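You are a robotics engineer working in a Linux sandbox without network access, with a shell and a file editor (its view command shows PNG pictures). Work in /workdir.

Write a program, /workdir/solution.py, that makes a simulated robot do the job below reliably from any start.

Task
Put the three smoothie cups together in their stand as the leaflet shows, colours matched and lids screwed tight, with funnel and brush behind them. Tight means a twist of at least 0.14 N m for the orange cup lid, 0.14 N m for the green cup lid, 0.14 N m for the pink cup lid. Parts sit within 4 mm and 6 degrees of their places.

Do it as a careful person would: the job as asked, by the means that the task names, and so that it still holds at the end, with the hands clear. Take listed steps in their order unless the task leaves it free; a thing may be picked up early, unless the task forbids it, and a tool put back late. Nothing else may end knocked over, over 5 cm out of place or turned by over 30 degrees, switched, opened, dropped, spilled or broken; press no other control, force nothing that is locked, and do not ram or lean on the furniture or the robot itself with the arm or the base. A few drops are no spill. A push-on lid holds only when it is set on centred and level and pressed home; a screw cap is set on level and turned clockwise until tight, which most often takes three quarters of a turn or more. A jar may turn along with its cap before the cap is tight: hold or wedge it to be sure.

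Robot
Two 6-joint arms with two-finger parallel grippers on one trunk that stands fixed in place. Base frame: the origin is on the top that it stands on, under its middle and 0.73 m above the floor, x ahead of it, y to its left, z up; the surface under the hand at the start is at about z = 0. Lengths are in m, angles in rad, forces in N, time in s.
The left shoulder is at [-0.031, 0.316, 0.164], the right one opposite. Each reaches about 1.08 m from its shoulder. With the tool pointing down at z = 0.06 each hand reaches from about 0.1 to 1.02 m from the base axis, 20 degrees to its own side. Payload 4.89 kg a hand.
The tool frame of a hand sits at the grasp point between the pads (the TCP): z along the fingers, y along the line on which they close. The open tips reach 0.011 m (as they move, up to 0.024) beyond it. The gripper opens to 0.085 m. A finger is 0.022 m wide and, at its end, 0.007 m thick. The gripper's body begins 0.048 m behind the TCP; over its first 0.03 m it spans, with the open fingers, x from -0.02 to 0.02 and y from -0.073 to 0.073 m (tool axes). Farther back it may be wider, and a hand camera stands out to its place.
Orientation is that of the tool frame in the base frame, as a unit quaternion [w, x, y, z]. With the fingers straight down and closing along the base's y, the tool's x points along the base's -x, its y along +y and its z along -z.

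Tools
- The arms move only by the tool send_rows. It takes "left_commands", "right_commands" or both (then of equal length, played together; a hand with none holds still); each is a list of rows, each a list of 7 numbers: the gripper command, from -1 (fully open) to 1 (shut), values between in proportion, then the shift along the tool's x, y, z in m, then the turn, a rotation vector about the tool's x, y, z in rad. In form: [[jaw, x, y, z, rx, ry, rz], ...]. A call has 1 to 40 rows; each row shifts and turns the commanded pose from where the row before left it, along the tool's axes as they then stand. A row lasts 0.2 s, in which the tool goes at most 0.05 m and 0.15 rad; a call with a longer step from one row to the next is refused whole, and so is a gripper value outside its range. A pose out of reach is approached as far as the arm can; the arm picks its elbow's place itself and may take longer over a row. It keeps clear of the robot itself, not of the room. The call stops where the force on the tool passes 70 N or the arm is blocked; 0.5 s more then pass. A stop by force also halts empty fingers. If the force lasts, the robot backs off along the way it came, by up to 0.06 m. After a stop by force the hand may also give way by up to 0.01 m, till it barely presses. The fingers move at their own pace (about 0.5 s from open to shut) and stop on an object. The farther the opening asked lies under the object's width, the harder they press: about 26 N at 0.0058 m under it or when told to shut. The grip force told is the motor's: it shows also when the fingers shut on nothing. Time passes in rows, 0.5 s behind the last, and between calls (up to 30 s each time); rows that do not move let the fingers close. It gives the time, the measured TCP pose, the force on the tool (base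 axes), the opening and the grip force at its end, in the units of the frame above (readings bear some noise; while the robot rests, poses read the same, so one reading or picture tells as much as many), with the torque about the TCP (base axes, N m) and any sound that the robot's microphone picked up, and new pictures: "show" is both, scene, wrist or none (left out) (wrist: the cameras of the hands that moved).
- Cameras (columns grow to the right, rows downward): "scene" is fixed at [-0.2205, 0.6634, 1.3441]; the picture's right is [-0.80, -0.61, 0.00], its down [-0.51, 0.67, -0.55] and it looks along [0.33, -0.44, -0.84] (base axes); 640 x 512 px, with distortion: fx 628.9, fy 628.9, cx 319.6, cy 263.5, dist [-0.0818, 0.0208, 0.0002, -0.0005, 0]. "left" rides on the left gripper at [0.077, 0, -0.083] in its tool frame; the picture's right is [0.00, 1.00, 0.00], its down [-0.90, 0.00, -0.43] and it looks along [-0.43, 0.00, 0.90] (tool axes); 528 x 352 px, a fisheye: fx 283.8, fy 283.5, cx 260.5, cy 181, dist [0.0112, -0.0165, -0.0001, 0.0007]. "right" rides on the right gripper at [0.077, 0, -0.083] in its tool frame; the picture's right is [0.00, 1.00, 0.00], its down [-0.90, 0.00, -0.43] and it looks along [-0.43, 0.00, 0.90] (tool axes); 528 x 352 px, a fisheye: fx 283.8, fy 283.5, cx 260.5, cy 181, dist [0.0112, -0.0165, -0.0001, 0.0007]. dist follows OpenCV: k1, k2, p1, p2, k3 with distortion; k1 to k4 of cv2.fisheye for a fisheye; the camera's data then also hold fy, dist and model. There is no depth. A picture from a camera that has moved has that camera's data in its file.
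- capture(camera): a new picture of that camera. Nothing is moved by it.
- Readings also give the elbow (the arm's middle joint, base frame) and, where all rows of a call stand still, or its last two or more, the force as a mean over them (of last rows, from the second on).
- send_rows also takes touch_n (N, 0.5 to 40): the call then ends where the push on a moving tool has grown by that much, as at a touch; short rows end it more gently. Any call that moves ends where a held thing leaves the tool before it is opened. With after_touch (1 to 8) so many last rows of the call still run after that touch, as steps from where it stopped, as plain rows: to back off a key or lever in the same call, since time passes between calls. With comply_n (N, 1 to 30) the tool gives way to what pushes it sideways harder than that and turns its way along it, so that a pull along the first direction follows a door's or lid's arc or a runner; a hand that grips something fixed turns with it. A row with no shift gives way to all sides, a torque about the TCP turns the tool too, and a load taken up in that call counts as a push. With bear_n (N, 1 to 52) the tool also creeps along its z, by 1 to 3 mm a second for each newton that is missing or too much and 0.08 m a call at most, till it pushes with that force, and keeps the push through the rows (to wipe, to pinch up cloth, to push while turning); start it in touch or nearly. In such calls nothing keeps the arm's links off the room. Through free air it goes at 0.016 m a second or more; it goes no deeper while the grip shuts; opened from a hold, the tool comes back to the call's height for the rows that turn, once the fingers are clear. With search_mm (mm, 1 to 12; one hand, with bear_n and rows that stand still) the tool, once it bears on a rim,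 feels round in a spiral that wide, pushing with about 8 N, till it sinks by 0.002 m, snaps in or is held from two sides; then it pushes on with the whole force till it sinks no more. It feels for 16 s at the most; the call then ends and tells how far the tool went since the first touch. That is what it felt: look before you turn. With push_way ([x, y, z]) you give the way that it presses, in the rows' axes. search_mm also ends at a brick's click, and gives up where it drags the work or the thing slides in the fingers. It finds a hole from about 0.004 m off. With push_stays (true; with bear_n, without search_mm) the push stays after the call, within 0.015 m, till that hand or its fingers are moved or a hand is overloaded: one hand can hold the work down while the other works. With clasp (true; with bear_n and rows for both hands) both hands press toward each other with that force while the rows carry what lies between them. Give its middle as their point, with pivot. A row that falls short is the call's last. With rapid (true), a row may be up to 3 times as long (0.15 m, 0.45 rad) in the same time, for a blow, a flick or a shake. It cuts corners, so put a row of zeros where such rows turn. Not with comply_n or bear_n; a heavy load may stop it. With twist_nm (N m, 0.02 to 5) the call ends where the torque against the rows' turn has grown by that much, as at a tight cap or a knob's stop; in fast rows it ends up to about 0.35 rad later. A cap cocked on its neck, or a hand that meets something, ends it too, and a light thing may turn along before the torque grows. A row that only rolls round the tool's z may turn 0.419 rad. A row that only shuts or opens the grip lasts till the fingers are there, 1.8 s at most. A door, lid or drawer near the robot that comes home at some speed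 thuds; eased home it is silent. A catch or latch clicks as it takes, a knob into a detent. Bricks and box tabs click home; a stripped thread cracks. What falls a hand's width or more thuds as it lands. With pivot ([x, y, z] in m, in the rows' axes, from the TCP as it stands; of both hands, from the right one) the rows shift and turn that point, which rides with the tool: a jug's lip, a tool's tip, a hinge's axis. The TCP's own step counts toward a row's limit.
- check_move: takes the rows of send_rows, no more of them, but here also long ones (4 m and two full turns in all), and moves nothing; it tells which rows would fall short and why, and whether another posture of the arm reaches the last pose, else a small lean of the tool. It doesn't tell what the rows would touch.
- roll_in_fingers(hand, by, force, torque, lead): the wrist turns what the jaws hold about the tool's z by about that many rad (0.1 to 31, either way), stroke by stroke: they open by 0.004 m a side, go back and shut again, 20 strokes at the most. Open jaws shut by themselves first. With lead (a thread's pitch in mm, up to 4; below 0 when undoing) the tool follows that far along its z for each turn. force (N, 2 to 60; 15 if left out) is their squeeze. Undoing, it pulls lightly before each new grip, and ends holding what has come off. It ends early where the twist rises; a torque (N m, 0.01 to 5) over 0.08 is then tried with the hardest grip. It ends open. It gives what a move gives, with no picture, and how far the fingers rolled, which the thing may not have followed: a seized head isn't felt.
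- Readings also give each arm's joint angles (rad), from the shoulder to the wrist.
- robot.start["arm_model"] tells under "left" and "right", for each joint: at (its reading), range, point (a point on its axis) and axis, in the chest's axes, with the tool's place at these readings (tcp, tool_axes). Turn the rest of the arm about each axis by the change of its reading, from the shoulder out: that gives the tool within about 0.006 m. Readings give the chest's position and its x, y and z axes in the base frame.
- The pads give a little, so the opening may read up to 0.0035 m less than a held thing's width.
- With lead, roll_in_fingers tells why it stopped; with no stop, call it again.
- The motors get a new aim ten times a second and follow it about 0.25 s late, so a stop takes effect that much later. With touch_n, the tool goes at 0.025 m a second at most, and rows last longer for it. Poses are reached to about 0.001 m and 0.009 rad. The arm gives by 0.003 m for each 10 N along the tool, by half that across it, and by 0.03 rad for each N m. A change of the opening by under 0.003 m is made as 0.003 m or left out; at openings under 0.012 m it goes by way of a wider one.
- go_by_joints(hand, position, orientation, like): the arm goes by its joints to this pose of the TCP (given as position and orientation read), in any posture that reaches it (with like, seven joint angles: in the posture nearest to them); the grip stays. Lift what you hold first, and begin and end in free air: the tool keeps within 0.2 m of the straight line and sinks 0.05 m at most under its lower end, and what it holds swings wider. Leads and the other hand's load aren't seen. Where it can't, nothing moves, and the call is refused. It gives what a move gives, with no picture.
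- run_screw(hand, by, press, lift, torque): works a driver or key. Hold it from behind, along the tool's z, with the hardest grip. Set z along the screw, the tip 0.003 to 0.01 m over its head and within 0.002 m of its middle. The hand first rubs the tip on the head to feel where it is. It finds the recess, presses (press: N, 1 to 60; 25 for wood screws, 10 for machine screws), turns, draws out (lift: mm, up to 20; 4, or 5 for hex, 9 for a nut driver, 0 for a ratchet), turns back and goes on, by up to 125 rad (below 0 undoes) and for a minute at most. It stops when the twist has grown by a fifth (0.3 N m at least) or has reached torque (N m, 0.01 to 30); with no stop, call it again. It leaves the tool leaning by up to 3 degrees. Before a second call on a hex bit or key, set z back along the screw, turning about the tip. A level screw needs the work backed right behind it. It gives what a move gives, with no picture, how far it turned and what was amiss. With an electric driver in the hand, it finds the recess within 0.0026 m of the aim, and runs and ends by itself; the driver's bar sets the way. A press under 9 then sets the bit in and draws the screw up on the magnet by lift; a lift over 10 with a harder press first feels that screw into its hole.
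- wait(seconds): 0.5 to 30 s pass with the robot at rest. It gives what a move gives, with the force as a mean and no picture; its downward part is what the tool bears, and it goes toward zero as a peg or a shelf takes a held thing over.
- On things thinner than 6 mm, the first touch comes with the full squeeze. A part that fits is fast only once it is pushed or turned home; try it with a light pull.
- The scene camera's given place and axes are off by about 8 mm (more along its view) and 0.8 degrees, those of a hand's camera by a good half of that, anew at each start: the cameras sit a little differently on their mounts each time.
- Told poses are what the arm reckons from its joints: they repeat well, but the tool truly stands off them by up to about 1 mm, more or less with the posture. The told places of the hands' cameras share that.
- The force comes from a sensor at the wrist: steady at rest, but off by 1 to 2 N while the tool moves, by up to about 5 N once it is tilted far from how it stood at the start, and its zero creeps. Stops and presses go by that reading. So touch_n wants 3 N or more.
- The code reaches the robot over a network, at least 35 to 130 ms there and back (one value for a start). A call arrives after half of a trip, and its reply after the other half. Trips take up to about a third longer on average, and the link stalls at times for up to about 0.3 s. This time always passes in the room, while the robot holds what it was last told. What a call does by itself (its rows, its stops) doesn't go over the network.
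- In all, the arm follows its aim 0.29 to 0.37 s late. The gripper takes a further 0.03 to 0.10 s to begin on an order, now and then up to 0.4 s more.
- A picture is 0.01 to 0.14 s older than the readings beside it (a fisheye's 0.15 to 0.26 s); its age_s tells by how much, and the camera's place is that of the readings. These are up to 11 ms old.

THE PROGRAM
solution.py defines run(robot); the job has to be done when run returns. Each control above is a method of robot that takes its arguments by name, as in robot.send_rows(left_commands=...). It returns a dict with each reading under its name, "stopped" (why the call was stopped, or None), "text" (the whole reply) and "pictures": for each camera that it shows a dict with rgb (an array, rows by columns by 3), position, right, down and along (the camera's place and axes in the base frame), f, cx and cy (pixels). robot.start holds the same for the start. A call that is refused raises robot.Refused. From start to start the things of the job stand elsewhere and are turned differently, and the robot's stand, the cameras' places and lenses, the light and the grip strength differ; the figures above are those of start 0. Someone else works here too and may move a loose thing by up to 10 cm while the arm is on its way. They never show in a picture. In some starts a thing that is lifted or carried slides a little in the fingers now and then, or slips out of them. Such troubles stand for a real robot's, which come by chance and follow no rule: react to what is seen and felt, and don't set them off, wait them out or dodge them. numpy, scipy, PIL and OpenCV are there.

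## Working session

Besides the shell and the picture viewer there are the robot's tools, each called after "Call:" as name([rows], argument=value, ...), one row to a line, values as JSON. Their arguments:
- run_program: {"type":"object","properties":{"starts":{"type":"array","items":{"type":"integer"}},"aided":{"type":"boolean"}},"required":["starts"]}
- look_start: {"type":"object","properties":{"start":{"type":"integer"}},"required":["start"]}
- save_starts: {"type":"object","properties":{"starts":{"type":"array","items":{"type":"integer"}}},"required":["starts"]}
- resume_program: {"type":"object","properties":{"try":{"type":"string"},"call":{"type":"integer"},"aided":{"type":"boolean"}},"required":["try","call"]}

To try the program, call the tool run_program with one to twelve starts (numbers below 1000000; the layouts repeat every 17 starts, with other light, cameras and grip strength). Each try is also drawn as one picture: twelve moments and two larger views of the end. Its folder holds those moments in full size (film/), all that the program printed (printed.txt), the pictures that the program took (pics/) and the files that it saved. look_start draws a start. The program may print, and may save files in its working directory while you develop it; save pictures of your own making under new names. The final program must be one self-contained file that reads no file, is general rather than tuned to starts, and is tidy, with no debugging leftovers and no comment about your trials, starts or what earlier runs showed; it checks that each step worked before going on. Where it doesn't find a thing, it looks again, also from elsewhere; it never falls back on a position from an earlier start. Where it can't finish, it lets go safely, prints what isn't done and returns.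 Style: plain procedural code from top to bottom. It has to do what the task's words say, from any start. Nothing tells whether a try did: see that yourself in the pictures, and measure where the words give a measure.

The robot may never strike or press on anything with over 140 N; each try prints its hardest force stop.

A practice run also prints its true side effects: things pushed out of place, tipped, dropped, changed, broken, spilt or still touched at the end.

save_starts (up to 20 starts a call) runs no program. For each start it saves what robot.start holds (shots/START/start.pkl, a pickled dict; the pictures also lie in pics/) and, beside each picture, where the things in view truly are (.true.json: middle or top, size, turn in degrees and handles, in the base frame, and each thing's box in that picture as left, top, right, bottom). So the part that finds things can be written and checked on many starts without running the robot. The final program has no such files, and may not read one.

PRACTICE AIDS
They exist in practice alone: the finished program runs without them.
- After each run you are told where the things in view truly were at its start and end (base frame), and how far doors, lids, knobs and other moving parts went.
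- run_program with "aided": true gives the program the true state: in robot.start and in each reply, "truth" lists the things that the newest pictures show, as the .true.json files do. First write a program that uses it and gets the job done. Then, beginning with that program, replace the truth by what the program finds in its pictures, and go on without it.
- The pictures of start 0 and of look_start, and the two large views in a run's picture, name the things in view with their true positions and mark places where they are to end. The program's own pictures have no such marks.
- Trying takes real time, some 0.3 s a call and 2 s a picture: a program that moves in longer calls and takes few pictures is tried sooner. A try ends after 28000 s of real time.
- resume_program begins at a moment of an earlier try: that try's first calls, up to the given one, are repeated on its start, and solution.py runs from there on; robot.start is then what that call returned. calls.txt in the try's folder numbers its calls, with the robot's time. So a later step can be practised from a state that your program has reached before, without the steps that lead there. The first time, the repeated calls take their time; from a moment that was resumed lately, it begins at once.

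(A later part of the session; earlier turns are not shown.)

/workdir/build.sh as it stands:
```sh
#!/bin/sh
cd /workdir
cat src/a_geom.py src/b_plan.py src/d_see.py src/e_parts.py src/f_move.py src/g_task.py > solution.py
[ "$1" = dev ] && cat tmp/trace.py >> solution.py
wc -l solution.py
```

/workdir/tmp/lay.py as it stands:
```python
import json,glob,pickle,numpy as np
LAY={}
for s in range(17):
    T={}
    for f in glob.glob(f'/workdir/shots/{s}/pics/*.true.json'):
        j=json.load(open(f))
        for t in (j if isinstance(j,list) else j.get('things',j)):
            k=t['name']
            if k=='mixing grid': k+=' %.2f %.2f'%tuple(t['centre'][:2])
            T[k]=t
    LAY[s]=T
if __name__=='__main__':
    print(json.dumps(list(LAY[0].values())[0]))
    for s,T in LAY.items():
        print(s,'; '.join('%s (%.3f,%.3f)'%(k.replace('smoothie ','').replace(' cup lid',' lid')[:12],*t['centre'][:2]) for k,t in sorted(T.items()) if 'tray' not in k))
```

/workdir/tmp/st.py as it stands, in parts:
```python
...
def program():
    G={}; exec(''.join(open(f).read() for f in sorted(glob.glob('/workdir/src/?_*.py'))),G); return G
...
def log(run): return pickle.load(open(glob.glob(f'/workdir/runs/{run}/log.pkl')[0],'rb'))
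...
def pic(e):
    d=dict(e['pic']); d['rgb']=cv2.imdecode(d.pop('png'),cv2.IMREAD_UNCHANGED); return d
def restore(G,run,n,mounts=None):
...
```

```bash
cd /workdir && export OMP_NUM_THREADS=1; (python3 tmp/fake.py 0 1 4 5 6 7 8 | cut -c1-150) > tmp/f1.txt & (python3 tmp/fake.py 9 10 11 12 13 14 15 16 | cut -c1-150) > tmp/f2.txt; wait; cat tmp/f1.txt tmp/f2.txt; awk 'length>125' src/*.py; grep -B12 -A6 "STOP\|stopped in row 3 (right hand): t.e [^f]" runs/046_start152/trace.txt | head -0; grep -B8 -A8 "#364 " runs/046_start152/trace.txt | cut -c1-230; grep -B4 -A6 "^ *take green straw" runs/046_start158/trace.txt | head -0; grep -A12 "take green straw" runs/046_start158/trace.txt | head -14 | cut -c1-170
```

```text
0 15s survey views 12 OK t 554 calls 367 views 89  
1 15s survey views 12 OK t 554 calls 367 views 89  
4 18s survey views 16 OK t 599 calls 397 views 97  
5 15s survey views 12 OK t 562 calls 367 views 89  
6 16s survey views 15 OK t 566 calls 377 views 92 travel@survey 
7 15s survey views 17 OK t 582 calls 383 views 94  
8 14s survey views 12 OK t 558 calls 367 views 89  
9 14s survey views 15 OK t 573 calls 377 views 92  
10 15s survey views 12 OK t 557 calls 367 views 89  
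11 15s survey views 17 OK t 582 calls 383 views 94  
12 15s survey views 17 OK t 590 calls 384 views 94  
13 15s survey views 12 OK t 553 calls 367 views 89  
14 18s survey views 17 OK t 639 calls 418 views 102  
15 16s survey views 17 OK t 608 calls 400 views 98  
16 14s survey views 12 OK t 561 calls 368 views 89  
      fit holder share 0.70 moved [-0.2 -0.2  0. ]
      fit holder share 0.70 moved [-0.  0.  0.]
    fit_holder (view79) pink straw -> [0.1847 -0.1855 0.0050]  0.0s
    #360 t623 r x1  at [0.1903, -0.1159, 0.2312] err [0.6, 0.0, -0.8] F [-0.2, 0.4, 0.1] gap 0.0333  
    #361 t626 r x12 touch_n at [0.1897, -0.1163, 0.1728] err [-0.0, -0.4, -0.2] F [0.3, 0.3, 0.2] gap 0.0333  
    #362 t628 r x2  at [0.1897, -0.1163, 0.1729] err [-0.0, -0.4, -0.1] F [0.5, 0.3, 0.3] gap 0.0109  
    VIEW 80
    fit_held (view80) straw ([-0.0011 0.0003 0.1679],[0.0052 -0.0002 -1.0000]) (0,0,0,0.025,0.025,0) 0 ((0.190,-0.116,0.005,0.000,0.000,1.000,0.045),(0.190,-0.116,0.005,0.000,0.000,1.000,0.003),(0.179,-0.256,0.005,0.000,0.000,1.00
    #364 t629 r x3  at [0.1896, -0.1164, 0.2331] err [-0.1, -0.1, 0.2] F [0.3, 0.3, -0.2] gap 0.0000 stopped in row 3 (right hand): the held thing left the tool; the commanded pose is now the 
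    #365 t630 r x2  at [0.1896, -0.1164, 0.2331] err [0.0, 0.0, 0.0] F [0.1, 0.4, -0.7] gap 0.0326  
    #366 t632 r x3  at [0.1893, -0.1164, 0.2918] err [-0.3, 0.0, -0.3] F [0.1, 0.3, -0.5] gap 0.0326  
    #367 t633 r x2  at [0.1893, -0.1163, 0.2917] err [-0.3, 0.1, -0.4] F [0.3, 0.3, -0.7] gap 0.0326  
    VIEW 81
    find_again orange straw [0.1897 -0.1159 0.0050] view81
      look_for (orange straw) [0.1897 -0.1159 0.0050] (view81) 0.130
        find_part (view81) orange straw [0.1897 -0.1159 0.0050] 0.130 -> (0.720,[0.1907 -0.1159 0.0050])  0.1s
          fit holder share 0.85 moved [-1.3  0.1  0. ]
  take green straw right 0 2.880
    travel right [0.0318 -0.9864 2.3633 1.3769 1.5708 -2.8480]
      #383 t678 r x25  at [0.1864, -0.2821, 0.2325] err [0.5, -0.3, 0.5] F [0.7, -0.2, -0.8] gap 0.0236  
    travel  -> True  0.0s
    #384 t679 r x2  at [0.1864, -0.2821, 0.2324] err [0.5, -0.3, 0.4] F [0.4, -0.5, -0.5] gap 0.0337  
    VIEW 87
    find_part (view87) green straw [0.1859 -0.2818 0.0050] 0.012 -> (0.575,[0.1863 -0.2820 0.0050])  0.1s
      fit holder share 0.74 moved [-0.7 -1.   0. ]
      fit holder share 0.73 moved [-0.1  0.   0. ]
    fit_holder (view87) green straw -> [0.1856 -0.2830 0.0050]  0.0s
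    find_part (view87) pink straw [0.1884 -0.2125 0.0050] 0.012 -> (0.670,[0.1864 -0.2092 0.0000])  0.1s
      fit holder share 0.79 moved [ 2.2 -4.1  0. ]
      fit holder share 0.79 moved [0. 0. 0.]
--
```

```bash
cd /workdir && mkdir -p tmp/src_047 && cp src/*.py tmp/src_047/ && ./build.sh dev
```

```text
1811 solution.py
```

Call:
run_program(starts=[155,162,163,164,165,166,167,168,169,170,171,173], aided=true)

```text
start 155: the program ran to its end; ended at 730 s after 420 calls; force stops 0; side effects: none; picture: runs/047_start155/film.png
truly, at the start (base frame, m): smoothie cup stand middle [0.247, -0.002, 0.026], turned -93.0 degrees; orange smoothie cup middle [0.39, 0.294, 0.063], turned 87.0 degrees; mixing grid middle [0.305, 0.425, 0.021], turned -90.0 degrees; orange smoothie straw middle [0.225, -0.233, 0.091], turned -92.0 degrees; green smoothie cup middle [0.413, 0.196, 0.063], turned -79.0 degrees; mixing grid middle [0.089, 0.254, 0.016], turned 61.0 degrees; green smoothie straw middle [0.221, -0.373, 0.091], turned -92.0 degrees; pink smoothie cup middle [0.405, 0.415, 0.063], turned -90.0 degrees; mixing grid middle [0.305, 0.295, 0.021], turned -90.0 degrees; pink smoothie straw middle [0.223, -0.303, 0.091], turned -92.0 degrees; filling funnel middle [0.25, 0.215, 0.032], turned -90.0 degrees; straw brush middle [0.219, -0.443, 0.082], turned -92.0 degrees; orange cup lid middle [0.338, -0.458, 0.024], turned -150.0 degrees; green cup lid middle [0.33, -0.237, 0.024], turned -92.0 degrees; pink cup lid middle [0.377, -0.343, 0.024], turned -92.0 degrees; smoothie cup fittings tray middle [0.317, -0.341, 0.025], turned -92.0 degrees
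truly, at the end (base frame, m): smoothie cup stand middle [0.247, -0.002, 0.026], turned -93.0 degrees; orange smoothie cup middle [0.236, 0.09, 0.073], turned 45.0 degrees; mixing grid middle [0.231, -0.001, 0.123], turned -147.0 degrees; orange smoothie straw middle [0.235, 0.09, 0.107], turned -47.0 degrees; green smoothie cup middle [0.231, 0.0, 0.073], turned -106.0 degrees; mixing grid middle [0.226, -0.091, 0.123], turned 81.0 degrees; green smoothie straw middle [0.231, 0.001, 0.107], turned -62.0 degrees; pink smoothie cup middle [0.226, -0.09, 0.073], turned -131.0 degrees; mixing grid middle [0.237, 0.09, 0.123], turned -133.0 degrees; pink smoothie straw middle [0.225, -0.089, 0.107], turned -62.0 degrees; filling funnel middle [0.302, 0.04, 0.042], turned -106.0 degrees; straw brush middle [0.297, -0.049, 0.092], turned -62.0 degrees; orange cup lid middle [0.236, 0.09, 0.137], turned 137.0 degrees; green cup lid middle [0.231, 0.0, 0.137], turned -163.0 degrees; pink cup lid middle [0.226, -0.09, 0.137], turned -117.0 degrees; smoothie cup parts tray middle [0.33, 0.315, 0.005], turned -90.0 degrees
All parts are in place and the lids are tight.
t 730 calls 420 views 95 slid:grid:[0, 0, -3]

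start 162: the program ran to its end; ended at 799 s after 447 calls; force stops 0; side effects: none; picture: runs/047_start162/film.png
truly, at the start (base frame, m): smoothie cup stand middle [0.263, 0.134, 0.026], turned -87.0 degrees; orange smoothie cup middle [0.355, 0.465, 0.063], turned -90.0 degrees; mixing grid middle [0.262, 0.548, 0.021], turned 16.0 degrees; orange smoothie straw middle [0.172, -0.097, 0.091], turned -86.0 degrees; green smoothie cup middle [0.355, 0.365, 0.063], turned -90.0 degrees; mixing grid middle [0.1, 0.541, 0.016], turned -89.0 degrees; green smoothie straw middle [0.182, -0.236, 0.091], turned -86.0 degrees; pink smoothie cup middle [0.355, 0.565, 0.063], turned -90.0 degrees; mixing grid middle [0.255, 0.445, 0.021], turned -90.0 degrees; pink smoothie straw middle [0.177, -0.166, 0.091], turned -86.0 degrees; filling funnel middle [0.223, 0.353, 0.032], turned -172.0 degrees; straw brush middle [0.186, -0.306, 0.082], turned -86.0 degrees; orange cup lid middle [0.291, -0.299, 0.024], turned -86.0 degrees; green cup lid middle [0.284, -0.078, 0.024], turned 87.0 degrees; pink cup lid middle [0.334, -0.191, 0.024], turned -86.0 degrees; smoothie cup fittings tray middle [0.274, -0.195, 0.025], turned -86.0 degrees
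truly, at the end (base frame, m): smoothie cup stand middle [0.263, 0.134, 0.026], turned -87.0 degrees; orange smoothie cup middle [0.242, 0.223, 0.073], turned -163.0 degrees; orange smoothie straw middle [0.242, 0.224, 0.107], turned -73.0 degrees; green smoothie cup middle [0.247, 0.134, 0.073], turned -162.0 degrees; green smoothie straw middle [0.246, 0.133, 0.107], turned -44.0 degrees; pink smoothie cup middle [0.253, 0.044, 0.073], turned -160.0 degrees; pink smoothie straw middle [0.252, 0.044, 0.107], turned -71.0 degrees; filling funnel middle [0.314, 0.182, 0.042], turned -158.0 degrees; straw brush middle [0.319, 0.092, 0.092], turned -56.0 degrees; orange cup lid middle [0.242, 0.223, 0.137], turned -111.0 degrees; green cup lid middle [0.247, 0.134, 0.137], turned 15.0 degrees; pink cup lid middle [0.253, 0.044, 0.137], turned -145.0 degrees; smoothie cup leaflet middle [0.545, 0.156, 0.133], turned -90.0 degrees; smoothie cup parts tray middle [0.28, 0.465, 0.005], turned -90.0 degrees
All parts are in place and the lids are tight.
t 799 calls 447 views 101 slid:grid:[1, 0, -3] | miss#380:7

start 163: the program ran to its end; ended at 711 s after 428 calls; force stops 0; side effects: none; picture: runs/047_start163/film.png
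truly, at the start (base frame, m): smoothie cup stand middle [0.335, 0.066, 0.026], turned 3.0 degrees; orange smoothie cup middle [0.411, 0.415, 0.063], turned -91.0 degrees; mixing grid middle [0.313, 0.527, 0.021], turned -91.0 degrees; orange smoothie straw middle [0.22, -0.124, 0.091], turned -95.0 degrees; green smoothie cup middle [0.409, 0.315, 0.063], turned -91.0 degrees; mixing grid middle [0.092, 0.315, 0.016], turned 179.0 degrees; green smoothie straw middle [0.207, -0.264, 0.091], turned -95.0 degrees; pink smoothie cup middle [0.413, 0.515, 0.063], turned -91.0 degrees; mixing grid middle [0.31, 0.397, 0.021], turned -91.0 degrees; pink smoothie straw middle [0.213, -0.194, 0.091], turned -95.0 degrees; filling funnel middle [0.254, 0.318, 0.032], turned -91.0 degrees; straw brush middle [0.2, -0.333, 0.082], turned -95.0 degrees; orange cup lid middle [0.305, -0.343, 0.024], turned -95.0 degrees; green cup lid middle [0.324, -0.134, 0.024], turned -95.0 degrees; pink cup lid middle [0.364, -0.243, 0.024], turned -95.0 degrees; smoothie cup leaflet middle [0.593, 0.18, 0.133], turned -90.0 degrees
truly, at the end (base frame, m): smoothie cup stand middle [0.335, 0.066, 0.026], turned 3.0 degrees; orange smoothie cup middle [0.247, 0.045, 0.073], turned -148.0 degrees; orange smoothie straw middle [0.247, 0.045, 0.107], turned -80.0 degrees; green smoothie cup middle [0.337, 0.05, 0.073], turned -118.0 degrees; green smoothie straw middle [0.337, 0.05, 0.107], turned -62.0 degrees; pink smoothie cup middle [0.427, 0.054, 0.073], turned -149.0 degrees; pink smoothie straw middle [0.427, 0.055, 0.107], turned -79.0 degrees; filling funnel middle [0.287, 0.117, 0.042], turned -106.0 degrees; straw brush middle [0.377, 0.121, 0.092], turned -50.0 degrees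; orange cup lid middle [0.247, 0.045, 0.137], turned -105.0 degrees; green cup lid middle [0.337, 0.05, 0.137], turned -166.0 degrees; pink cup lid middle [0.427, 0.054, 0.137], turned -152.0 degrees; smoothie cup leaflet middle [0.593, 0.18, 0.133], turned -90.0 degrees; juicing machine parts tray middle [0.568, 0.418, 0.745], turned 90.0 degrees; smoothie cup parts tray middle [0.336, 0.417, 0.005], turned -91.0 degrees; juicing machine fittings tray middle [0.568, -0.218, 0.745], turned 90.0 degrees
All parts are in place and the lids are tight.
t 711 calls 428 views 96 slid:grid:[1, 0, -3]

start 164: the program ran to its end; ended at 752 s after 434 calls; force stops 0; side effects: none; picture: runs/047_start164/film.png
truly, at the start (base frame, m): smoothie cup stand middle [0.302, 0.204, 0.026], turned -91.0 degrees; orange smoothie cup middle [0.405, 0.515, 0.063], turned -90.0 degrees; mixing grid middle [0.305, 0.625, 0.021], turned -90.0 degrees; orange smoothie straw middle [0.221, -0.015, 0.091], turned -94.0 degrees; green smoothie cup middle [0.421, 0.416, 0.063], turned -3.0 degrees; mixing grid middle [0.145, 0.584, 0.016], turned -8.0 degrees; green smoothie straw middle [0.211, -0.154, 0.091], turned -94.0 degrees; pink smoothie cup middle [0.392, 0.621, 0.063], turned 94.0 degrees; mixing grid middle [0.305, 0.495, 0.021], turned -90.0 degrees; pink smoothie straw middle [0.216, -0.084, 0.091], turned -94.0 degrees; filling funnel middle [0.289, 0.402, 0.032], turned 165.0 degrees; straw brush middle [0.206, -0.224, 0.082], turned -94.0 degrees; orange cup lid middle [0.311, -0.231, 0.024], turned -94.0 degrees; green cup lid middle [0.326, -0.022, 0.024], turned -94.0 degrees; pink cup lid middle [0.385, -0.134, 0.024], turned -138.0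 degrees; smoothie cup leaflet middle [0.606, 0.205, 0.133], turned -90.0 degrees
truly, at the end (base frame, m): smoothie cup stand middle [0.302, 0.204, 0.026], turned -91.0 degrees; orange smoothie cup middle [0.288, 0.295, 0.073], turned -76.0 degrees; orange smoothie straw middle [0.288, 0.295, 0.107], turned -79.0 degrees; green smoothie cup middle [0.286, 0.205, 0.073], turned -88.0 degrees; green smoothie straw middle [0.286, 0.205, 0.107], turned -64.0 degrees; pink smoothie cup middle [0.285, 0.115, 0.073], turned 23.0 degrees; pink smoothie straw middle [0.284, 0.115, 0.107], turned -78.0 degrees; filling funnel middle [0.356, 0.247, 0.042], turned 147.0 degrees; straw brush middle [0.354, 0.158, 0.092], turned -34.0 degrees; orange cup lid middle [0.288, 0.295, 0.137], turned -133.0 degrees; green cup lid middle [0.286, 0.205, 0.137], turned -164.0 degrees; pink cup lid middle [0.285, 0.115, 0.137], turned 165.0 degrees; smoothie cup leaflet middle [0.606, 0.205, 0.133], turned -90.0 degrees; juicing machine parts tray middle [0.568, 0.518, 0.745], turned 90.0 degrees; juicing bowl middle [0.494, 0.453, 0.788], turned 90.0 degrees; smoothie cup parts tray middle [0.33, 0.515, 0.005], turned -90.0 degrees
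All parts are in place and the lids are tight.
t 752 calls 434 views 96 slid:cup:[0, 0, -7] | slid:grid:[-2, 0, -6] | slid:grid:[-2, 0, -4]

start 165: the program ran to its end; ended at 738 s after 437 calls; force stops 0; side effects: none; picture: runs/047_start165/film.png
truly, at the start (base frame, m): smoothie cup stand middle [0.271, 0.178, 0.026], turned -98.0 degrees; orange smoothie cup middle [0.409, 0.525, 0.063], turned -91.0 degrees; mixing grid middle [0.31, 0.636, 0.021], turned -91.0 degrees; orange smoothie straw middle [0.218, -0.057, 0.091], turned -88.0 degrees; green smoothie cup middle [0.407, 0.425, 0.063], turned -91.0 degrees; mixing grid middle [0.244, 0.572, 0.021], turned -91.0 degrees; green smoothie straw middle [0.223, -0.197, 0.091], turned -88.0 degrees; pink smoothie cup middle [0.407, 0.637, 0.063], turned 16.0 degrees; mixing grid middle [0.325, 0.505, 0.021], turned 7.0 degrees; pink smoothie straw middle [0.221, -0.127, 0.091], turned -88.0 degrees; filling funnel middle [0.252, 0.427, 0.032], turned -91.0 degrees; straw brush middle [0.226, -0.267, 0.082], turned -88.0 degrees; orange cup lid middle [0.331, -0.263, 0.024], turned -88.0 degrees; green cup lid middle [0.339, -0.038, 0.024], turned 101.0 degrees; pink cup lid middle [0.377, -0.156, 0.024], turned -88.0 degrees; smoothie cup leaflet middle [0.599, 0.134, 0.133], turned -89.0 degrees
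truly, at the end (base frame, m): smoothie cup stand middle [0.272, 0.178, 0.026], turned -98.0 degrees; orange smoothie cup middle [0.268, 0.27, 0.073], turned -104.0 degrees; orange smoothie straw middle [0.267, 0.27, 0.107], turned -73.0 degrees; green smoothie cup middle [0.255, 0.182, 0.073], turned -165.0 degrees; green smoothie straw middle [0.255, 0.181, 0.107], turned -57.0 degrees; pink smoothie cup middle [0.243, 0.092, 0.073], turned -59.0 degrees; pink smoothie straw middle [0.243, 0.092, 0.107], turned -73.0 degrees; filling funnel middle [0.33, 0.215, 0.042], turned -106.0 degrees; straw brush middle [0.318, 0.127, 0.092], turned -43.0 degrees; orange cup lid middle [0.268, 0.27, 0.137], turned -114.0 degrees; green cup lid middle [0.255, 0.182, 0.137], turned 43.0 degrees; pink cup lid middle [0.243, 0.092, 0.137], turned -134.0 degrees; smoothie cup leaflet middle [0.599, 0.134, 0.133], turned -89.0 degrees; juicing machine parts tray middle [0.568, 0.518, 0.745], turned 90.0 degrees; juicing bowl middle [0.494, 0.453, 0.788], turned 90.0 degrees; smoothie cup parts tray middle [0.334, 0.526, 0.005], turned -91.0 degrees
All parts are in place and the lids are tight.
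t 738 calls 437 views 99

start 166: the program ran to its end; ended at 724 s after 422 calls; force stops 0; side effects: none; picture: runs/047_start166/film.png
truly, at the start (base frame, m): smoothie cup stand middle [0.338, 0.083, 0.026], turned -80.0 degrees; orange smoothie cup middle [0.413, 0.438, 0.063], turned -88.0 degrees; mixing grid middle [0.31, 0.545, 0.021], turned -88.0 degrees; orange smoothie straw middle [0.226, -0.138, 0.091], turned -94.0 degrees; green smoothie cup middle [0.416, 0.338, 0.063], turned -88.0 degrees; mixing grid middle [0.148, 0.266, 0.016], turned 122.0 degrees; green smoothie straw middle [0.216, -0.278, 0.091], turned -94.0 degrees; pink smoothie cup middle [0.411, 0.538, 0.063], turned -88.0 degrees; mixing grid middle [0.314, 0.416, 0.021], turned -88.0 degrees; pink smoothie straw middle [0.221, -0.208, 0.091], turned -94.0 degrees; filling funnel middle [0.261, 0.334, 0.032], turned -88.0 degrees; straw brush middle [0.211, -0.348, 0.082], turned -94.0 degrees; orange cup lid middle [0.316, -0.355, 0.024], turned -94.0 degrees; green cup lid middle [0.331, -0.146, 0.024], turned -94.0 degrees; pink cup lid middle [0.373, -0.254, 0.024], turned -94.0 degrees; smoothie cup leaflet middle [0.604, 0.073, 0.133], turned -90.0 degrees
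truly, at the end (base frame, m): smoothie cup stand middle [0.338, 0.083, 0.026], turned -80.0 degrees; orange smoothie cup middle [0.307, 0.17, 0.073], turned -146.0 degrees; orange smoothie straw middle [0.308, 0.17, 0.107], turned -64.0 degrees; green smoothie cup middle [0.323, 0.081, 0.073], turned -146.0 degrees; green smoothie straw middle [0.322, 0.081, 0.107], turned -49.0 degrees; pink smoothie cup middle [0.337, -0.008, 0.073], turned -145.0 degrees; pink smoothie straw middle [0.337, -0.007, 0.107], turned -64.0 degrees; filling funnel middle [0.382, 0.136, 0.042], turned -118.0 degrees; straw brush middle [0.398, 0.047, 0.092], turned -49.0 degrees; orange cup lid middle [0.307, 0.17, 0.137], turned -107.0 degrees; green cup lid middle [0.323, 0.081, 0.137], turned -166.0 degrees; pink cup lid middle [0.337, -0.008, 0.137], turned -133.0 degrees; juicing machine parts tray middle [0.568, 0.418, 0.745], turned 90.0 degrees; smoothie cup leaflet middle [0.604, 0.073, 0.133], turned -90.0 degrees; smoothie cup parts tray middle [0.338, 0.436, 0.005], turned -88.0 degrees; juicing machine fittings tray middle [0.568, -0.218, 0.745], turned 90.0 degrees
All parts are in place and the lids are tight.
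t 724 calls 422 views 95

start 167: the program ran to its end; ended at 800 s after 467 calls; force stops 0; side effects: none; picture: runs/047_start167/film.png
truly, at the start (base frame, m): smoothie cup stand middle [0.25, 0.188, 0.026], turned -88.0 degrees; orange smoothie cup middle [0.407, 0.504, 0.063], turned 71.0 degrees; mixing grid middle [0.305, 0.625, 0.021], turned -90.0 degrees; orange smoothie straw middle [0.229, -0.039, 0.091], turned -88.0 degrees; green smoothie cup middle [0.405, 0.415, 0.063], turned -90.0 degrees; mixing grid middle [0.105, 0.602, 0.016], turned -54.0 degrees; green smoothie straw middle [0.233, -0.179, 0.091], turned -88.0 degrees; pink smoothie cup middle [0.405, 0.615, 0.063], turned -90.0 degrees; mixing grid middle [0.305, 0.495, 0.021], turned -90.0 degrees; pink smoothie straw middle [0.231, -0.109, 0.091], turned -88.0 degrees; filling funnel middle [0.25, 0.415, 0.032], turned -90.0 degrees; straw brush middle [0.235, -0.249, 0.082], turned -88.0 degrees; orange cup lid middle [0.34, -0.246, 0.024], turned -88.0 degrees; green cup lid middle [0.334, -0.036, 0.024], turned -88.0 degrees; pink cup lid middle [0.387, -0.139, 0.024], turned -88.0 degrees; feed hopper middle [0.465, 0.608, 0.767], turned 90.0 degrees
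truly, at the end (base frame, m): smoothie cup stand middle [0.251, 0.188, 0.026], turned -88.0 degrees; orange smoothie cup middle [0.231, 0.279, 0.073], turned 87.0 degrees; orange smoothie straw middle [0.231, 0.279, 0.107], turned -73.0 degrees; green smoothie cup middle [0.234, 0.189, 0.073], turned 177.0 degrees; green smoothie straw middle [0.233, 0.189, 0.107], turned -58.0 degrees; pink smoothie cup middle [0.237, 0.099, 0.073], turned 169.0 degrees; pink smoothie straw middle [0.236, 0.098, 0.107], turned -74.0 degrees; filling funnel middle [0.302, 0.235, 0.042], turned -105.0 degrees; straw brush middle [0.305, 0.145, 0.092], turned -28.0 degrees; orange cup lid middle [0.231, 0.279, 0.137], turned -130.0 degrees; green cup lid middle [0.234, 0.189, 0.137], turned -166.0 degrees; pink cup lid middle [0.237, 0.099, 0.137], turned -144.0 degrees; smoothie cup leaflet middle [0.595, 0.221, 0.133], turned -88.0 degrees; juicing machine parts tray middle [0.568, 0.518, 0.745], turned 90.0 degrees; juicing bowl middle [0.494, 0.453, 0.788], turned 90.0 degrees; smoothie cup parts tray middle [0.33, 0.515, 0.005], turned -90.0 degrees
All parts are in place and the lids are tight.
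t 800 calls 467 views 104 again:pink cup:True | take@seat_part pink cup

start 168: the program ran to its end; ended at 787 s after 457 calls; force stops 0; side effects: none; picture: runs/047_start168/film.png
truly, at the start (base frame, m): smoothie cup stand middle [0.279, 0.189, 0.026], turned -94.0 degrees; orange smoothie cup middle [0.408, 0.505, 0.063], turned 108.0 degrees; mixing grid middle [0.322, 0.59, 0.021], turned -91.0 degrees; orange smoothie straw middle [0.23, -0.027, 0.091], turned -93.0 degrees; green smoothie cup middle [0.403, 0.386, 0.063], turned -4.0 degrees; mixing grid middle [0.151, 0.516, 0.016], turned -5.0 degrees; green smoothie straw middle [0.224, -0.167, 0.091], turned -93.0 degrees; pink smoothie cup middle [0.405, 0.615, 0.063], turned -90.0 degrees; mixing grid middle [0.305, 0.495, 0.021], turned -90.0 degrees; pink smoothie straw middle [0.227, -0.097, 0.091], turned -93.0 degrees; filling funnel middle [0.25, 0.415, 0.032], turned -90.0 degrees; straw brush middle [0.221, -0.237, 0.082], turned -93.0 degrees; orange cup lid middle [0.326, -0.241, 0.024], turned -93.0 degrees; green cup lid middle [0.335, -0.032, 0.024], turned -93.0 degrees; pink cup lid middle [0.38, -0.139, 0.024], turned -93.0 degrees; smoothie cup leaflet middle [0.604, 0.259, 0.133], turned -88.0 degrees
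truly, at the end (base frame, m): smoothie cup stand middle [0.279, 0.19, 0.026], turned -94.0 degrees; orange smoothie cup middle [0.269, 0.282, 0.073], turned 38.0 degrees; orange smoothie straw middle [0.27, 0.282, 0.107], turned -77.0 degrees; green smoothie cup middle [0.263, 0.192, 0.073], turned -60.0 degrees; green smoothie straw middle [0.263, 0.192, 0.107], turned -63.0 degrees; pink smoothie cup middle [0.257, 0.102, 0.073], turned -163.0 degrees; pink smoothie straw middle [0.257, 0.103, 0.107], turned -78.0 degrees; filling funnel middle [0.335, 0.231, 0.042], turned -105.0 degrees; straw brush middle [0.328, 0.141, 0.092], turned -33.0 degrees; orange cup lid middle [0.269, 0.282, 0.137], turned -132.0 degrees; green cup lid middle [0.263, 0.192, 0.137], turned -163.0 degrees; pink cup lid middle [0.257, 0.102, 0.137], turned -148.0 degrees; smoothie cup leaflet middle [0.604, 0.259, 0.133], turned -88.0 degrees; juicing machine parts tray middle [0.568, 0.518, 0.745], turned 90.0 degrees; smoothie cup parts tray middle [0.331, 0.515, 0.005], turned -90.0 degrees
All parts are in place and the lids are tight.
t 787 calls 457 views 103

start 169: the program ran to its end; ended at 717 s after 421 calls; force stops 0; side effects: none; picture: runs/047_start169/film.png
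truly, at the start (base frame, m): smoothie cup stand middle [0.225, 0.11, 0.026], turned -96.0 degrees; orange smoothie cup middle [0.362, 0.438, 0.063], turned -91.0 degrees; mixing grid middle [0.275, 0.502, 0.021], turned 86.0 degrees; orange smoothie straw middle [0.19, -0.116, 0.091], turned -94.0 degrees; green smoothie cup middle [0.361, 0.338, 0.063], turned -91.0 degrees; mixing grid middle [0.198, 0.485, 0.021], turned -91.0 degrees; green smoothie straw middle [0.179, -0.256, 0.091], turned -94.0 degrees; pink smoothie cup middle [0.364, 0.538, 0.063], turned -91.0 degrees; mixing grid middle [0.259, 0.403, 0.021], turned -179.0 degrees; pink smoothie straw middle [0.185, -0.186, 0.091], turned -94.0 degrees; filling funnel middle [0.232, 0.322, 0.032], turned 118.0 degrees; straw brush middle [0.174, -0.325, 0.082], turned -94.0 degrees; orange cup lid middle [0.279, -0.333, 0.024], turned -94.0 degrees; green cup lid middle [0.295, -0.124, 0.024], turned -94.0 degrees; pink cup lid middle [0.336, -0.232, 0.024], turned -94.0 degrees; smoothie cup fittings tray middle [0.277, -0.228, 0.025], turned -94.0 degrees
truly, at the end (base frame, m): smoothie cup stand middle [0.225, 0.11, 0.026], turned -96.0 degrees; orange smoothie cup middle [0.219, 0.203, 0.073], turned -164.0 degrees; orange smoothie straw middle [0.218, 0.203, 0.107], turned -79.0 degrees; green smoothie cup middle [0.21, 0.113, 0.073], turned -162.0 degrees; green smoothie straw middle [0.209, 0.112, 0.107], turned -64.0 degrees; pink smoothie cup middle [0.2, 0.024, 0.073], turned -166.0 degrees; pink smoothie straw middle [0.201, 0.023, 0.107], turned -64.0 degrees; filling funnel middle [0.283, 0.149, 0.042], turned 117.0 degrees; straw brush middle [0.273, 0.06, 0.092], turned -64.0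 degrees; orange cup lid middle [0.219, 0.203, 0.137], turned -152.0 degrees; green cup lid middle [0.21, 0.113, 0.137], turned -150.0 degrees; pink cup lid middle [0.2, 0.024, 0.137], turned -139.0 degrees; smoothie cup leaflet middle [0.555, 0.14, 0.133], turned -87.0 degrees; smoothie cup parts tray middle [0.287, 0.439, 0.005], turned -91.0 degrees
All parts are in place and the lids are tight.
t 717 calls 421 views 95

start 170: the program ran to its end; ended at 952 s after 540 calls; force stops 0; side effects: none; picture: runs/047_start170/film.png
truly, at the start (base frame, m): smoothie cup stand middle [0.284, 0.099, 0.026], turned -87.0 degrees; orange smoothie cup middle [0.411, 0.416, 0.063], turned -90.0 degrees; mixing grid middle [0.31, 0.526, 0.021], turned -90.0 degrees; orange smoothie straw middle [0.225, -0.131, 0.091], turned -96.0 degrees; green smoothie cup middle [0.411, 0.316, 0.063], turned -90.0 degrees; mixing grid middle [0.146, 0.299, 0.016], turned 156.0 degrees; green smoothie straw middle [0.211, -0.27, 0.091], turned -96.0 degrees; pink smoothie cup middle [0.41, 0.516, 0.063], turned -90.0 degrees; mixing grid middle [0.324, 0.411, 0.021], turned 60.0 degrees; pink smoothie straw middle [0.218, -0.201, 0.091], turned -96.0 degrees; filling funnel middle [0.256, 0.315, 0.032], turned -90.0 degrees; straw brush middle [0.204, -0.34, 0.082], turned -96.0 degrees; orange cup lid middle [0.308, -0.351, 0.024], turned -96.0 degrees; green cup lid middle [0.33, -0.142, 0.024], turned -96.0 degrees; pink cup lid middle [0.369, -0.251, 0.024], turned -96.0 degrees; smoothie cup parts tray middle [0.336, 0.416, 0.005], turned -90.0 degrees
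truly, at the end (base frame, m): smoothie cup stand middle [0.285, 0.1, 0.026], turned -87.0 degrees; orange smoothie cup middle [0.263, 0.189, 0.073], turned -147.0 degrees; orange smoothie straw middle [0.263, 0.189, 0.107], turned -66.0 degrees; green smoothie cup middle [0.269, 0.099, 0.073], turned -162.0 degrees; green smoothie straw middle [0.269, 0.099, 0.107], turned -36.0 degrees; pink smoothie cup middle [0.274, 0.009, 0.073], turned -146.0 degrees; pink smoothie straw middle [0.273, 0.01, 0.107], turned -81.0 degrees; filling funnel middle [0.335, 0.148, 0.042], turned 151.0 degrees; straw brush middle [0.341, 0.058, 0.092], turned -51.0 degrees; orange cup lid middle [0.263, 0.189, 0.137], turned -107.0 degrees; green cup lid middle [0.269, 0.099, 0.137], turned -153.0 degrees; pink cup lid middle [0.274, 0.009, 0.137], turned -136.0 degrees; smoothie cup leaflet middle [0.599, 0.078, 0.133], turned -88.0 degrees; juicing machine parts tray middle [0.568, 0.418, 0.745], turned 90.0 degrees; smoothie cup parts tray middle [0.336, 0.416, 0.005], turned -90.0 degrees; juicing machine fittings tray middle [0.568, -0.218, 0.745], turned 90.0 degrees
All parts are in place and the lids are tight.
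t 952 calls 540 views 134 again:funnel:True | take@seat_part funnel

start 171: the program ran to its end; ended at 764 s after 450 calls; force stops 0; side effects: none; picture: runs/047_start171/film.png
truly, at the start (base frame, m): smoothie cup stand middle [0.289, 0.092, 0.026], turned -91.0 degrees; orange smoothie cup middle [0.371, 0.403, 0.063], turned 16.0 degrees; mixing grid middle [0.255, 0.525, 0.021], turned -90.0 degrees; orange smoothie straw middle [0.193, -0.117, 0.091], turned -92.0 degrees; green smoothie cup middle [0.355, 0.315, 0.063], turned -90.0 degrees; mixing grid middle [0.109, 0.284, 0.016], turned 90.0 degrees; green smoothie straw middle [0.189, -0.257, 0.091], turned -92.0 degrees; pink smoothie cup middle [0.355, 0.515, 0.063], turned -90.0 degrees; mixing grid middle [0.272, 0.406, 0.021], turned -5.0 degrees; pink smoothie straw middle [0.191, -0.187, 0.091], turned -92.0 degrees; filling funnel middle [0.226, 0.323, 0.032], turned 9.0 degrees; straw brush middle [0.186, -0.327, 0.082], turned -92.0 degrees; orange cup lid middle [0.291, -0.33, 0.024], turned -92.0 degrees; green cup lid middle [0.298, -0.12, 0.024], turned -92.0 degrees; pink cup lid middle [0.345, -0.227, 0.024], turned -92.0 degrees; smoothie cup fittings tray middle [0.285, -0.225, 0.025], turned -92.0 degrees
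truly, at the end (base frame, m): smoothie cup stand middle [0.289, 0.093, 0.026], turned -91.0 degrees; orange smoothie cup middle [0.275, 0.184, 0.073], turned -57.0 degrees; orange smoothie straw middle [0.275, 0.183, 0.107], turned -77.0 degrees; green smoothie cup middle [0.273, 0.094, 0.073], turned -178.0 degrees; green smoothie straw middle [0.272, 0.094, 0.107], turned -45.0 degrees; pink smoothie cup middle [0.271, 0.004, 0.073], turned -162.0 degrees; pink smoothie straw middle [0.27, 0.004, 0.107], turned -77.0 degrees; filling funnel middle [0.343, 0.136, 0.042], turned 8.0 degrees; straw brush middle [0.341, 0.046, 0.092], turned -62.0 degrees; orange cup lid middle [0.275, 0.184, 0.137], turned -133.0 degrees; green cup lid middle [0.273, 0.094, 0.137], turned -149.0 degrees; pink cup lid middle [0.271, 0.004, 0.137], turned -164.0 degrees; smoothie cup leaflet middle [0.546, 0.095, 0.133], turned -89.0 degrees; juicing machine parts tray middle [0.518, 0.418, 0.745], turned 90.0 degrees; juicing machine fittings tray middle [0.518, -0.218, 0.745], turned 90.0 degrees; juicing bowl middle [0.444, 0.353, 0.788], turned 90.0 degrees
All parts are in place and the lids are tight.
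t 764 calls 450 views 103 STOP#100:stopped in row 2 (left hand):  | again:pink cup:True | take@seat_part pink cup | again:pink lid:True | take@seat_part pink lid

start 173: the program ran to its end; ended at 735 s after 426 calls; force stops 0; side effects: none; picture: runs/047_start173/film.png
truly, at the start (base frame, m): smoothie cup stand middle [0.28, 0.0, 0.026], turned -90.0 degrees; orange smoothie cup middle [0.405, 0.315, 0.063], turned -90.0 degrees; mixing grid middle [0.317, 0.401, 0.021], turned -169.0 degrees; orange smoothie straw middle [0.204, -0.241, 0.091], turned -82.0 degrees; green smoothie cup middle [0.405, 0.215, 0.063], turned -90.0 degrees; mixing grid middle [0.094, 0.25, 0.016], turned 46.0 degrees; green smoothie straw middle [0.222, -0.38, 0.091], turned -82.0 degrees; pink smoothie cup middle [0.405, 0.415, 0.063], turned -90.0 degrees; mixing grid middle [0.305, 0.295, 0.021], turned -90.0 degrees; pink smoothie straw middle [0.213, -0.31, 0.091], turned -82.0 degrees; filling funnel middle [0.263, 0.198, 0.032], turned 2.0 degrees; straw brush middle [0.231, -0.449, 0.082], turned -82.0 degrees; orange cup lid middle [0.335, -0.435, 0.024], turned -82.0 degrees; green cup lid middle [0.308, -0.227, 0.024], turned -82.0 degrees; pink cup lid middle [0.371, -0.324, 0.024], turned -82.0 degrees; smoothie cup leaflet middle [0.609, 0.033, 0.133], turned -88.0 degrees
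truly, at the end (base frame, m): smoothie cup stand middle [0.28, 0.0, 0.026], turned -90.0 degrees; orange smoothie cup middle [0.265, 0.091, 0.073], turned -132.0 degrees; orange smoothie straw middle [0.264, 0.091, 0.107], turned -38.0 degrees; green smoothie cup middle [0.264, 0.001, 0.073], turned -120.0 degrees; green smoothie straw middle [0.264, 0.001, 0.107], turned -62.0 degrees; pink smoothie cup middle [0.264, -0.089, 0.073], turned -148.0 degrees; pink smoothie straw middle [0.263, -0.09, 0.107], turned 174.0 degrees; filling funnel middle [0.333, 0.046, 0.042], turned 1.0 degrees; straw brush middle [0.333, -0.045, 0.092], turned -74.0 degrees; orange cup lid middle [0.265, 0.091, 0.137], turned -153.0 degrees; green cup lid middle [0.264, 0.001, 0.137], turned -154.0 degrees; pink cup lid middle [0.264, -0.089, 0.137], turned -125.0 degrees; smoothie cup parts tray middle [0.33, 0.315, 0.005], turned -90.0 degrees; smoothie cup fittings tray middle [0.312, -0.332, 0.025], turned -82.0 degrees; smoothie cup leaflet middle [0.609, 0.033, 0.133], turned -88.0 degrees
All parts are in place and the lids are tight.
t 735 calls 426 views 97 again:green cup:True | take@seat_part green cup | slid:cup:[0, 0, -2]
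```

```bash
cd /workdir && grep -B3 -A3 "#380 " runs/047_start162/trace.txt | cut -c1-170; echo ---; grep "#100 " runs/047_start171/trace.txt | cut -c1-220; echo ---; awk '/^seat_part funnel/{f=1} /^seat_part brush/{f=0} f' runs/047_start170/trace.txt | grep "find_part\|find_lying\|find_again\|take " | cut -c1-150 | head -70
```

```text
screw_lid  -> True  0.9s
seat_part orange straw
  plan_transfer orange straw [0.2420 0.2232 0.0210] 0.135 () -> ((right,0,0.785,1.047),M)  1.5s
  #380 t681 l x26  at [0.0858, 0.8867, 0.3597] err [-2.6, -1.5, 6.9] F [0.1, -0.4, -0.1] gap 0.0304  
  take orange straw right 0 0.785
    travel right [0.8395 -0.4071 2.1836 1.7765 1.5708 0.0541]
      #381 t684 r x10  at [0.1711, -0.0954, 0.2322] err [0.1, 0.3, 0.2] F [-0.3, -0.4, 0.3] gap 0.0328  
---
    #100 t198 l x2  at [0.3551, 0.5162, 0.145] err [0.0, 0.3, -0.4] F [0.0, -0.6, 0.1] gap 0.0000 stopped in row 2 (left hand): the held thing left the tool; the commanded pose is now the  
---
  take funnel left -0.300 0.000
    find_part (view31) funnel [0.2557 0.3156 0.0050] 0.012 -> (0.106,[0.2560 0.3158 0.0050])  0.1s
    find_again funnel [0.2557 0.3156 0.0050] view31
        find_part (view31) funnel [0.2557 0.3156 0.0050] 0.130 -> (0.038,[0.2273 0.2969 0.0000])  0.3s
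        find_lying_funnel (view31) funnel [0.2557 0.3156 0.0050] 0.130 -> (0.055,[0.1382 0.3054 0.0203],[0.8925 0.2847 0.3499])  0.8s
        find_part (view32) funnel [0.2557 0.3156 0.0000] 0.220 -> (0.245,[0.2556 0.3156 0.0050])  0.2s
        find_lying_funnel (view32) funnel [0.2557 0.3156 0.0000] 0.220 -> (0.063,[0.2181 0.1839 0.0211],[0.1684 -0.9409 0.2937])  0.6s
        find_part (view33) funnel [0.2600 0.2200 0.0200] 0.220 -> (0.335,[0.2558 0.3156 0.0050])  0.1s
    find_again  -> True  2.3s
  take  -> False  2.4s
  take funnel left -0.150 6.021
    find_part (view34) funnel [0.2558 0.3156 0.0050] 0.012 -> (0.161,[0.2560 0.3156 0.0050])  0.1s
    find_again funnel [0.2558 0.3156 0.0050] view34
        find_part (view34) funnel [0.2558 0.3156 0.0050] 0.130 -> (0.032,[0.2238 0.3600 0.0050])  0.2s
        find_lying_funnel (view34) funnel [0.2558 0.3156 0.0050] 0.130 -> (0.032,[0.1409 0.2941 0.0198],[0.9621 -0.0058 0.2725])  0.7s
        find_part (view35) funnel [0.2558 0.3156 0.0000] 0.220 -> (0.234,[0.2556 0.3155 0.0050])  0.2s
        find_lying_funnel (view35) funnel [0.2558 0.3156 0.0000] 0.220 -> (0.095,[0.2183 0.1797 0.0171],[0.1525 -0.8832 0.4435])  0.7s
        find_part (view36) funnel [0.2600 0.2200 0.0200] 0.220 -> (0.302,[0.2557 0.3157 0.0050])  0.2s
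    find_again  -> True  2.2s
  take  -> False  2.3s
  take funnel left -0.300 6.021
    find_part (view37) funnel [0.2557 0.3157 0.0050] 0.012 -> (0.115,[0.2563 0.3155 0.0050])  0.1s
    find_again funnel [0.2557 0.3157 0.0050] view37
        find_part (view37) funnel [0.2557 0.3157 0.0050] 0.130 -> (0.038,[0.2283 0.3006 0.0050])  0.2s
        find_lying_funnel (view37) funnel [0.2557 0.3157 0.0050] 0.130 -> (0.065,[0.2184 0.3207 0.0209],[0.0104 -0.9556 0.2943])  0.8s
        find_part (view38) funnel [0.2557 0.3157 0.0000] 0.220 -> (0.249,[0.2558 0.3155 0.0050])  0.2s
        find_lying_funnel (view38) funnel [0.2557 0.3157 0.0000] 0.220 -> (0.062,[0.2187 0.1806 0.0171],[0.1395 -0.8869 0.4404])  0.6s
        find_part (view39) funnel [0.2600 0.2200 0.0200] 0.220 -> (0.330,[0.2558 0.3155 0.0050])  0.1s
    find_again  -> True  2.1s
  take  -> False  2.2s
  take funnel left -0.300 5.760
    find_part (view40) funnel [0.2558 0.3155 0.0050] 0.012 -> (0.120,[0.2561 0.3156 0.0050])  0.1s
    find_again funnel [0.2558 0.3155 0.0050] view40
        find_part (view40) funnel [0.2558 0.3155 0.0050] 0.130 -> (0.040,[0.2285 0.3637 0.0050])  0.3s
        find_lying_funnel (view40) funnel [0.2558 0.3155 0.0050] 0.130 -> (0.047,[0.1840 0.2811 0.0173],[-0.1973 0.9005 0.3875])  0.8s
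        find_part (view41) funnel [0.2558 0.3155 0.0000] 0.220 -> (0.243,[0.2556 0.3153 0.0050])  0.2s
        find_lying_funnel (view41) funnel [0.2558 0.3155 0.0000] 0.220 -> (0.028,[0.2789 0.5251 0.0190],[0.9489 0.0200 0.3149])  0.6s
        find_part (view42) funnel [0.2600 0.2200 0.0200] 0.220 -> (0.245,[0.2557 0.3157 0.0050])  0.2s
        find_lying_funnel (view42) funnel [0.2600 0.2200 0.0200] 0.220 -> (0.120,[0.2223 0.0964 0.0208],[0.2086 0.9524 0.2222])  0.6s
        find_part (view43) funnel [0.1200 0.3800 0.0200] 0.220 -> (0.242,[0.2560 0.3153 0.0050])  0.3s
        find_lying_funnel (view43) funnel [0.1200 0.3800 0.0200] 0.220 -> (0.021,[0.1490 0.2811 0.0205],[0.1301 0.9307 0.3420])  0.5s
        find_part (view44) funnel [0.4000 0.3800 0.0200] 0.220 -> (0.487,[0.2557 0.3154 0.0050])  0.1s
    find_again  -> True  4.0s
  take  -> False  4.2s
  take funnel left -0.150 5.760
    find_part (view45) funnel [0.2557 0.3154 0.0050] 0.012 -> (0.149,[0.2563 0.3158 0.0050])  0.1s
    find_again funnel [0.2557 0.3154 0.0050] view45
        find_part (view45) funnel [0.2557 0.3154 0.0050] 0.130 -> (0.043,[0.2920 0.4026 0.0000])  0.3s
        find_lying_funnel (view45) funnel [0.2557 0.3154 0.0050] 0.130 -> (0.067,[0.2171 0.3179 0.0168],[0.0067 -0.9144 0.4047])  0.7s
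        find_part (view46) funnel [0.2557 0.3154 0.0000] 0.220 -> (0.233,[0.2554 0.3154 0.0050])  0.3s
        find_lying_funnel (view46) funnel [0.2557 0.3154 0.0000] 0.220 -> (0.024,[0.1732 0.3105 0.0195],[-0.9497 0.0179 0.3127])  0.7s
        find_part (view47) funnel [0.2600 0.2200 0.0200] 0.220 -> (0.259,[0.2556 0.3156 0.0050])  0.1s
        find_lying_funnel (view47) funnel [0.2600 0.2200 0.0200] 0.220 -> (0.110,[0.2218 0.0962 0.0226],[0.2122 0.9577 0.1945])  0.6s
        find_part (view48) funnel [0.1200 0.3800 0.0200] 0.220 -> (0.125,[0.0397 0.5340 0.0050])  0.3s
        find_lying_funnel (view48) funnel [0.1200 0.3800 0.0200] 0.220 -> (0.039,[0.1715 0.2929 0.0222],[-0.9792 -0.0276 0.2012])  0.5s
        find_part (view49) funnel [0.4000 0.3800 0.0200] 0.220 -> (0.479,[0.2557 0.3154 0.0050])  0.1s
    find_again  -> True  4.0s
  take  -> False  4.1s
  take funnel left 0.300 1.833
    find_part (view50) funnel [0.2557 0.3154 0.0050] 0.012 -> (0.348,[0.2557 0.3158 0.0050])  0.1s
    find_part (view50) first grid [0.3241 0.4107 0.0050] 0.012 -> (0,None)  0.0s
    find_part (view50) third grid [0.1457 0.2992 0.0000] 0.012 -> (0.224,[0.1453 0.2992 0.0000])  0.1s
  take  -> True  0.3s
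```

```bash
cd /workdir && grep -n "def find_part" -A26 src/e_parts.py | cut -d- -f2- && cat > tmp/t_170.py <<'E'
import sys; sys.path.insert(0,'tmp')
import st, numpy as np, cv2
np.set_printoptions(precision=3,suppress=True)
G=st.program(); run='047_start170'; ims=[]
for n in (31,32,34,44,50):
    v=st.restore(G,run,n); f=np.array([0.2557,0.3155,0.005]); G['things']['funnel']['foot']=f
    cells=G['cells_round'](f,0.07); m=G['part_map']([v],cells+0.005*G['UP'],'funnel'); near=G['level_distance'](cells,f)<0.005
    print(n,'colour %.2f'%m[near].max(),'outline',G['fit_standing']([v],'funnel',f,0.004))
    u=G['project'](v,f[None]+0.05*G['UP'])[0].astype(int); im=st.pic(st.log(run)[n])['rgb'][...,::-1]
    im=cv2.copyMakeBorder(im,100,100,100,100,0); ims.append(cv2.resize(im[u[1]+10:u[1]+190,u[0]+10:u[0]+190],None,fx=1.4,fy=1.4))
cv2.imwrite('tmp/a.png',np.hstack(ims))
E
python3 tmp/t_170.py; echo; grep -h "find_part (view[0-9]*) funnel .* 0.012 ->" runs/0[34]*/trace.txt | sed 's/.*-> (\([0-9.]*\),.*/\1/' | awk '{print int($1*20)/20}' | sort -n | uniq -c | tr '\n' ';'
```

```text
69:def find_part(views, name, centre, radius):
    """How sure the views are of the likeliest place of a standing part within this circle, and its foot there."""
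    kind = things[name]['kind']
    cells = cells_round(centre, radius + 0.05) + TRAY_Z * UP
    score = part_map(views, cells, name) * vacant(cells, name) * (level_distance(cells, centre) < radius)
    sure, foot = 0, None
    for _ in range(3):
        place, colour = cells.reshape(-1, 3)[score.argmax()], score.max()
        near = best_views(views, place + height_of(kind) * UP, 3)
        for level in (place, place - TRAY_Z * UP) if near and colour > sure else ():
            share, fitted = fit_standing(near, name, level, 0.008)
            if colour * share > sure:
                sure, foot = colour * share, fitted
        score[np.linalg.norm(cells - place, axis=-1) < 0.025] = 0
    return sure, foot


def find_lying_cup(views, name, centre, radius):
    """How sure the views are of a cup that lies on its side with its foot within this circle, its foot and its axis."""
    cells = cells_round(centre, radius + 0.13) + 0.035 * UP
    layer = colour_map(views, cells)[..., SHADES.index(things[name]['colour'])]
    score = ring_mean(layer, 0, 0.05) * vacant(cells, name)
    best = 0, None, UP
    for _ in range(2):
        around = level_distance(cells, cells.reshape(-1, 3)[score.argmax()]) < 0.08
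        patch = cells[around & (layer > 0.5)]
        near = best_views(views, patch.mean(0), 3) if len(patch) * CELL ** 2 > 0.003 else []
31 colour 0.11 outline (np.float64(0.9702970297029703), array([0.256, 0.316, 0.005]))
32 colour 0.26 outline (np.float64(0.9405940594059405), array([0.256, 0.316, 0.005]))
34 colour 0.16 outline (np.float64(1.0), array([0.256, 0.316, 0.005]))
44 colour 0.51 outline (np.float64(1.0), array([0.256, 0.315, 0.005]))
50 colour 0.37 outline (np.float64(0.9405940594059405), array([0.256, 0.316, 0.005]))

      6 0;      4 0.1;      1 0.15;      1 0.25;      2 0.3;      3 0.35;      9 0.4;     12 0.45;     17 0.5;      6 0.55;      4 0.6;      1 0.65;
```

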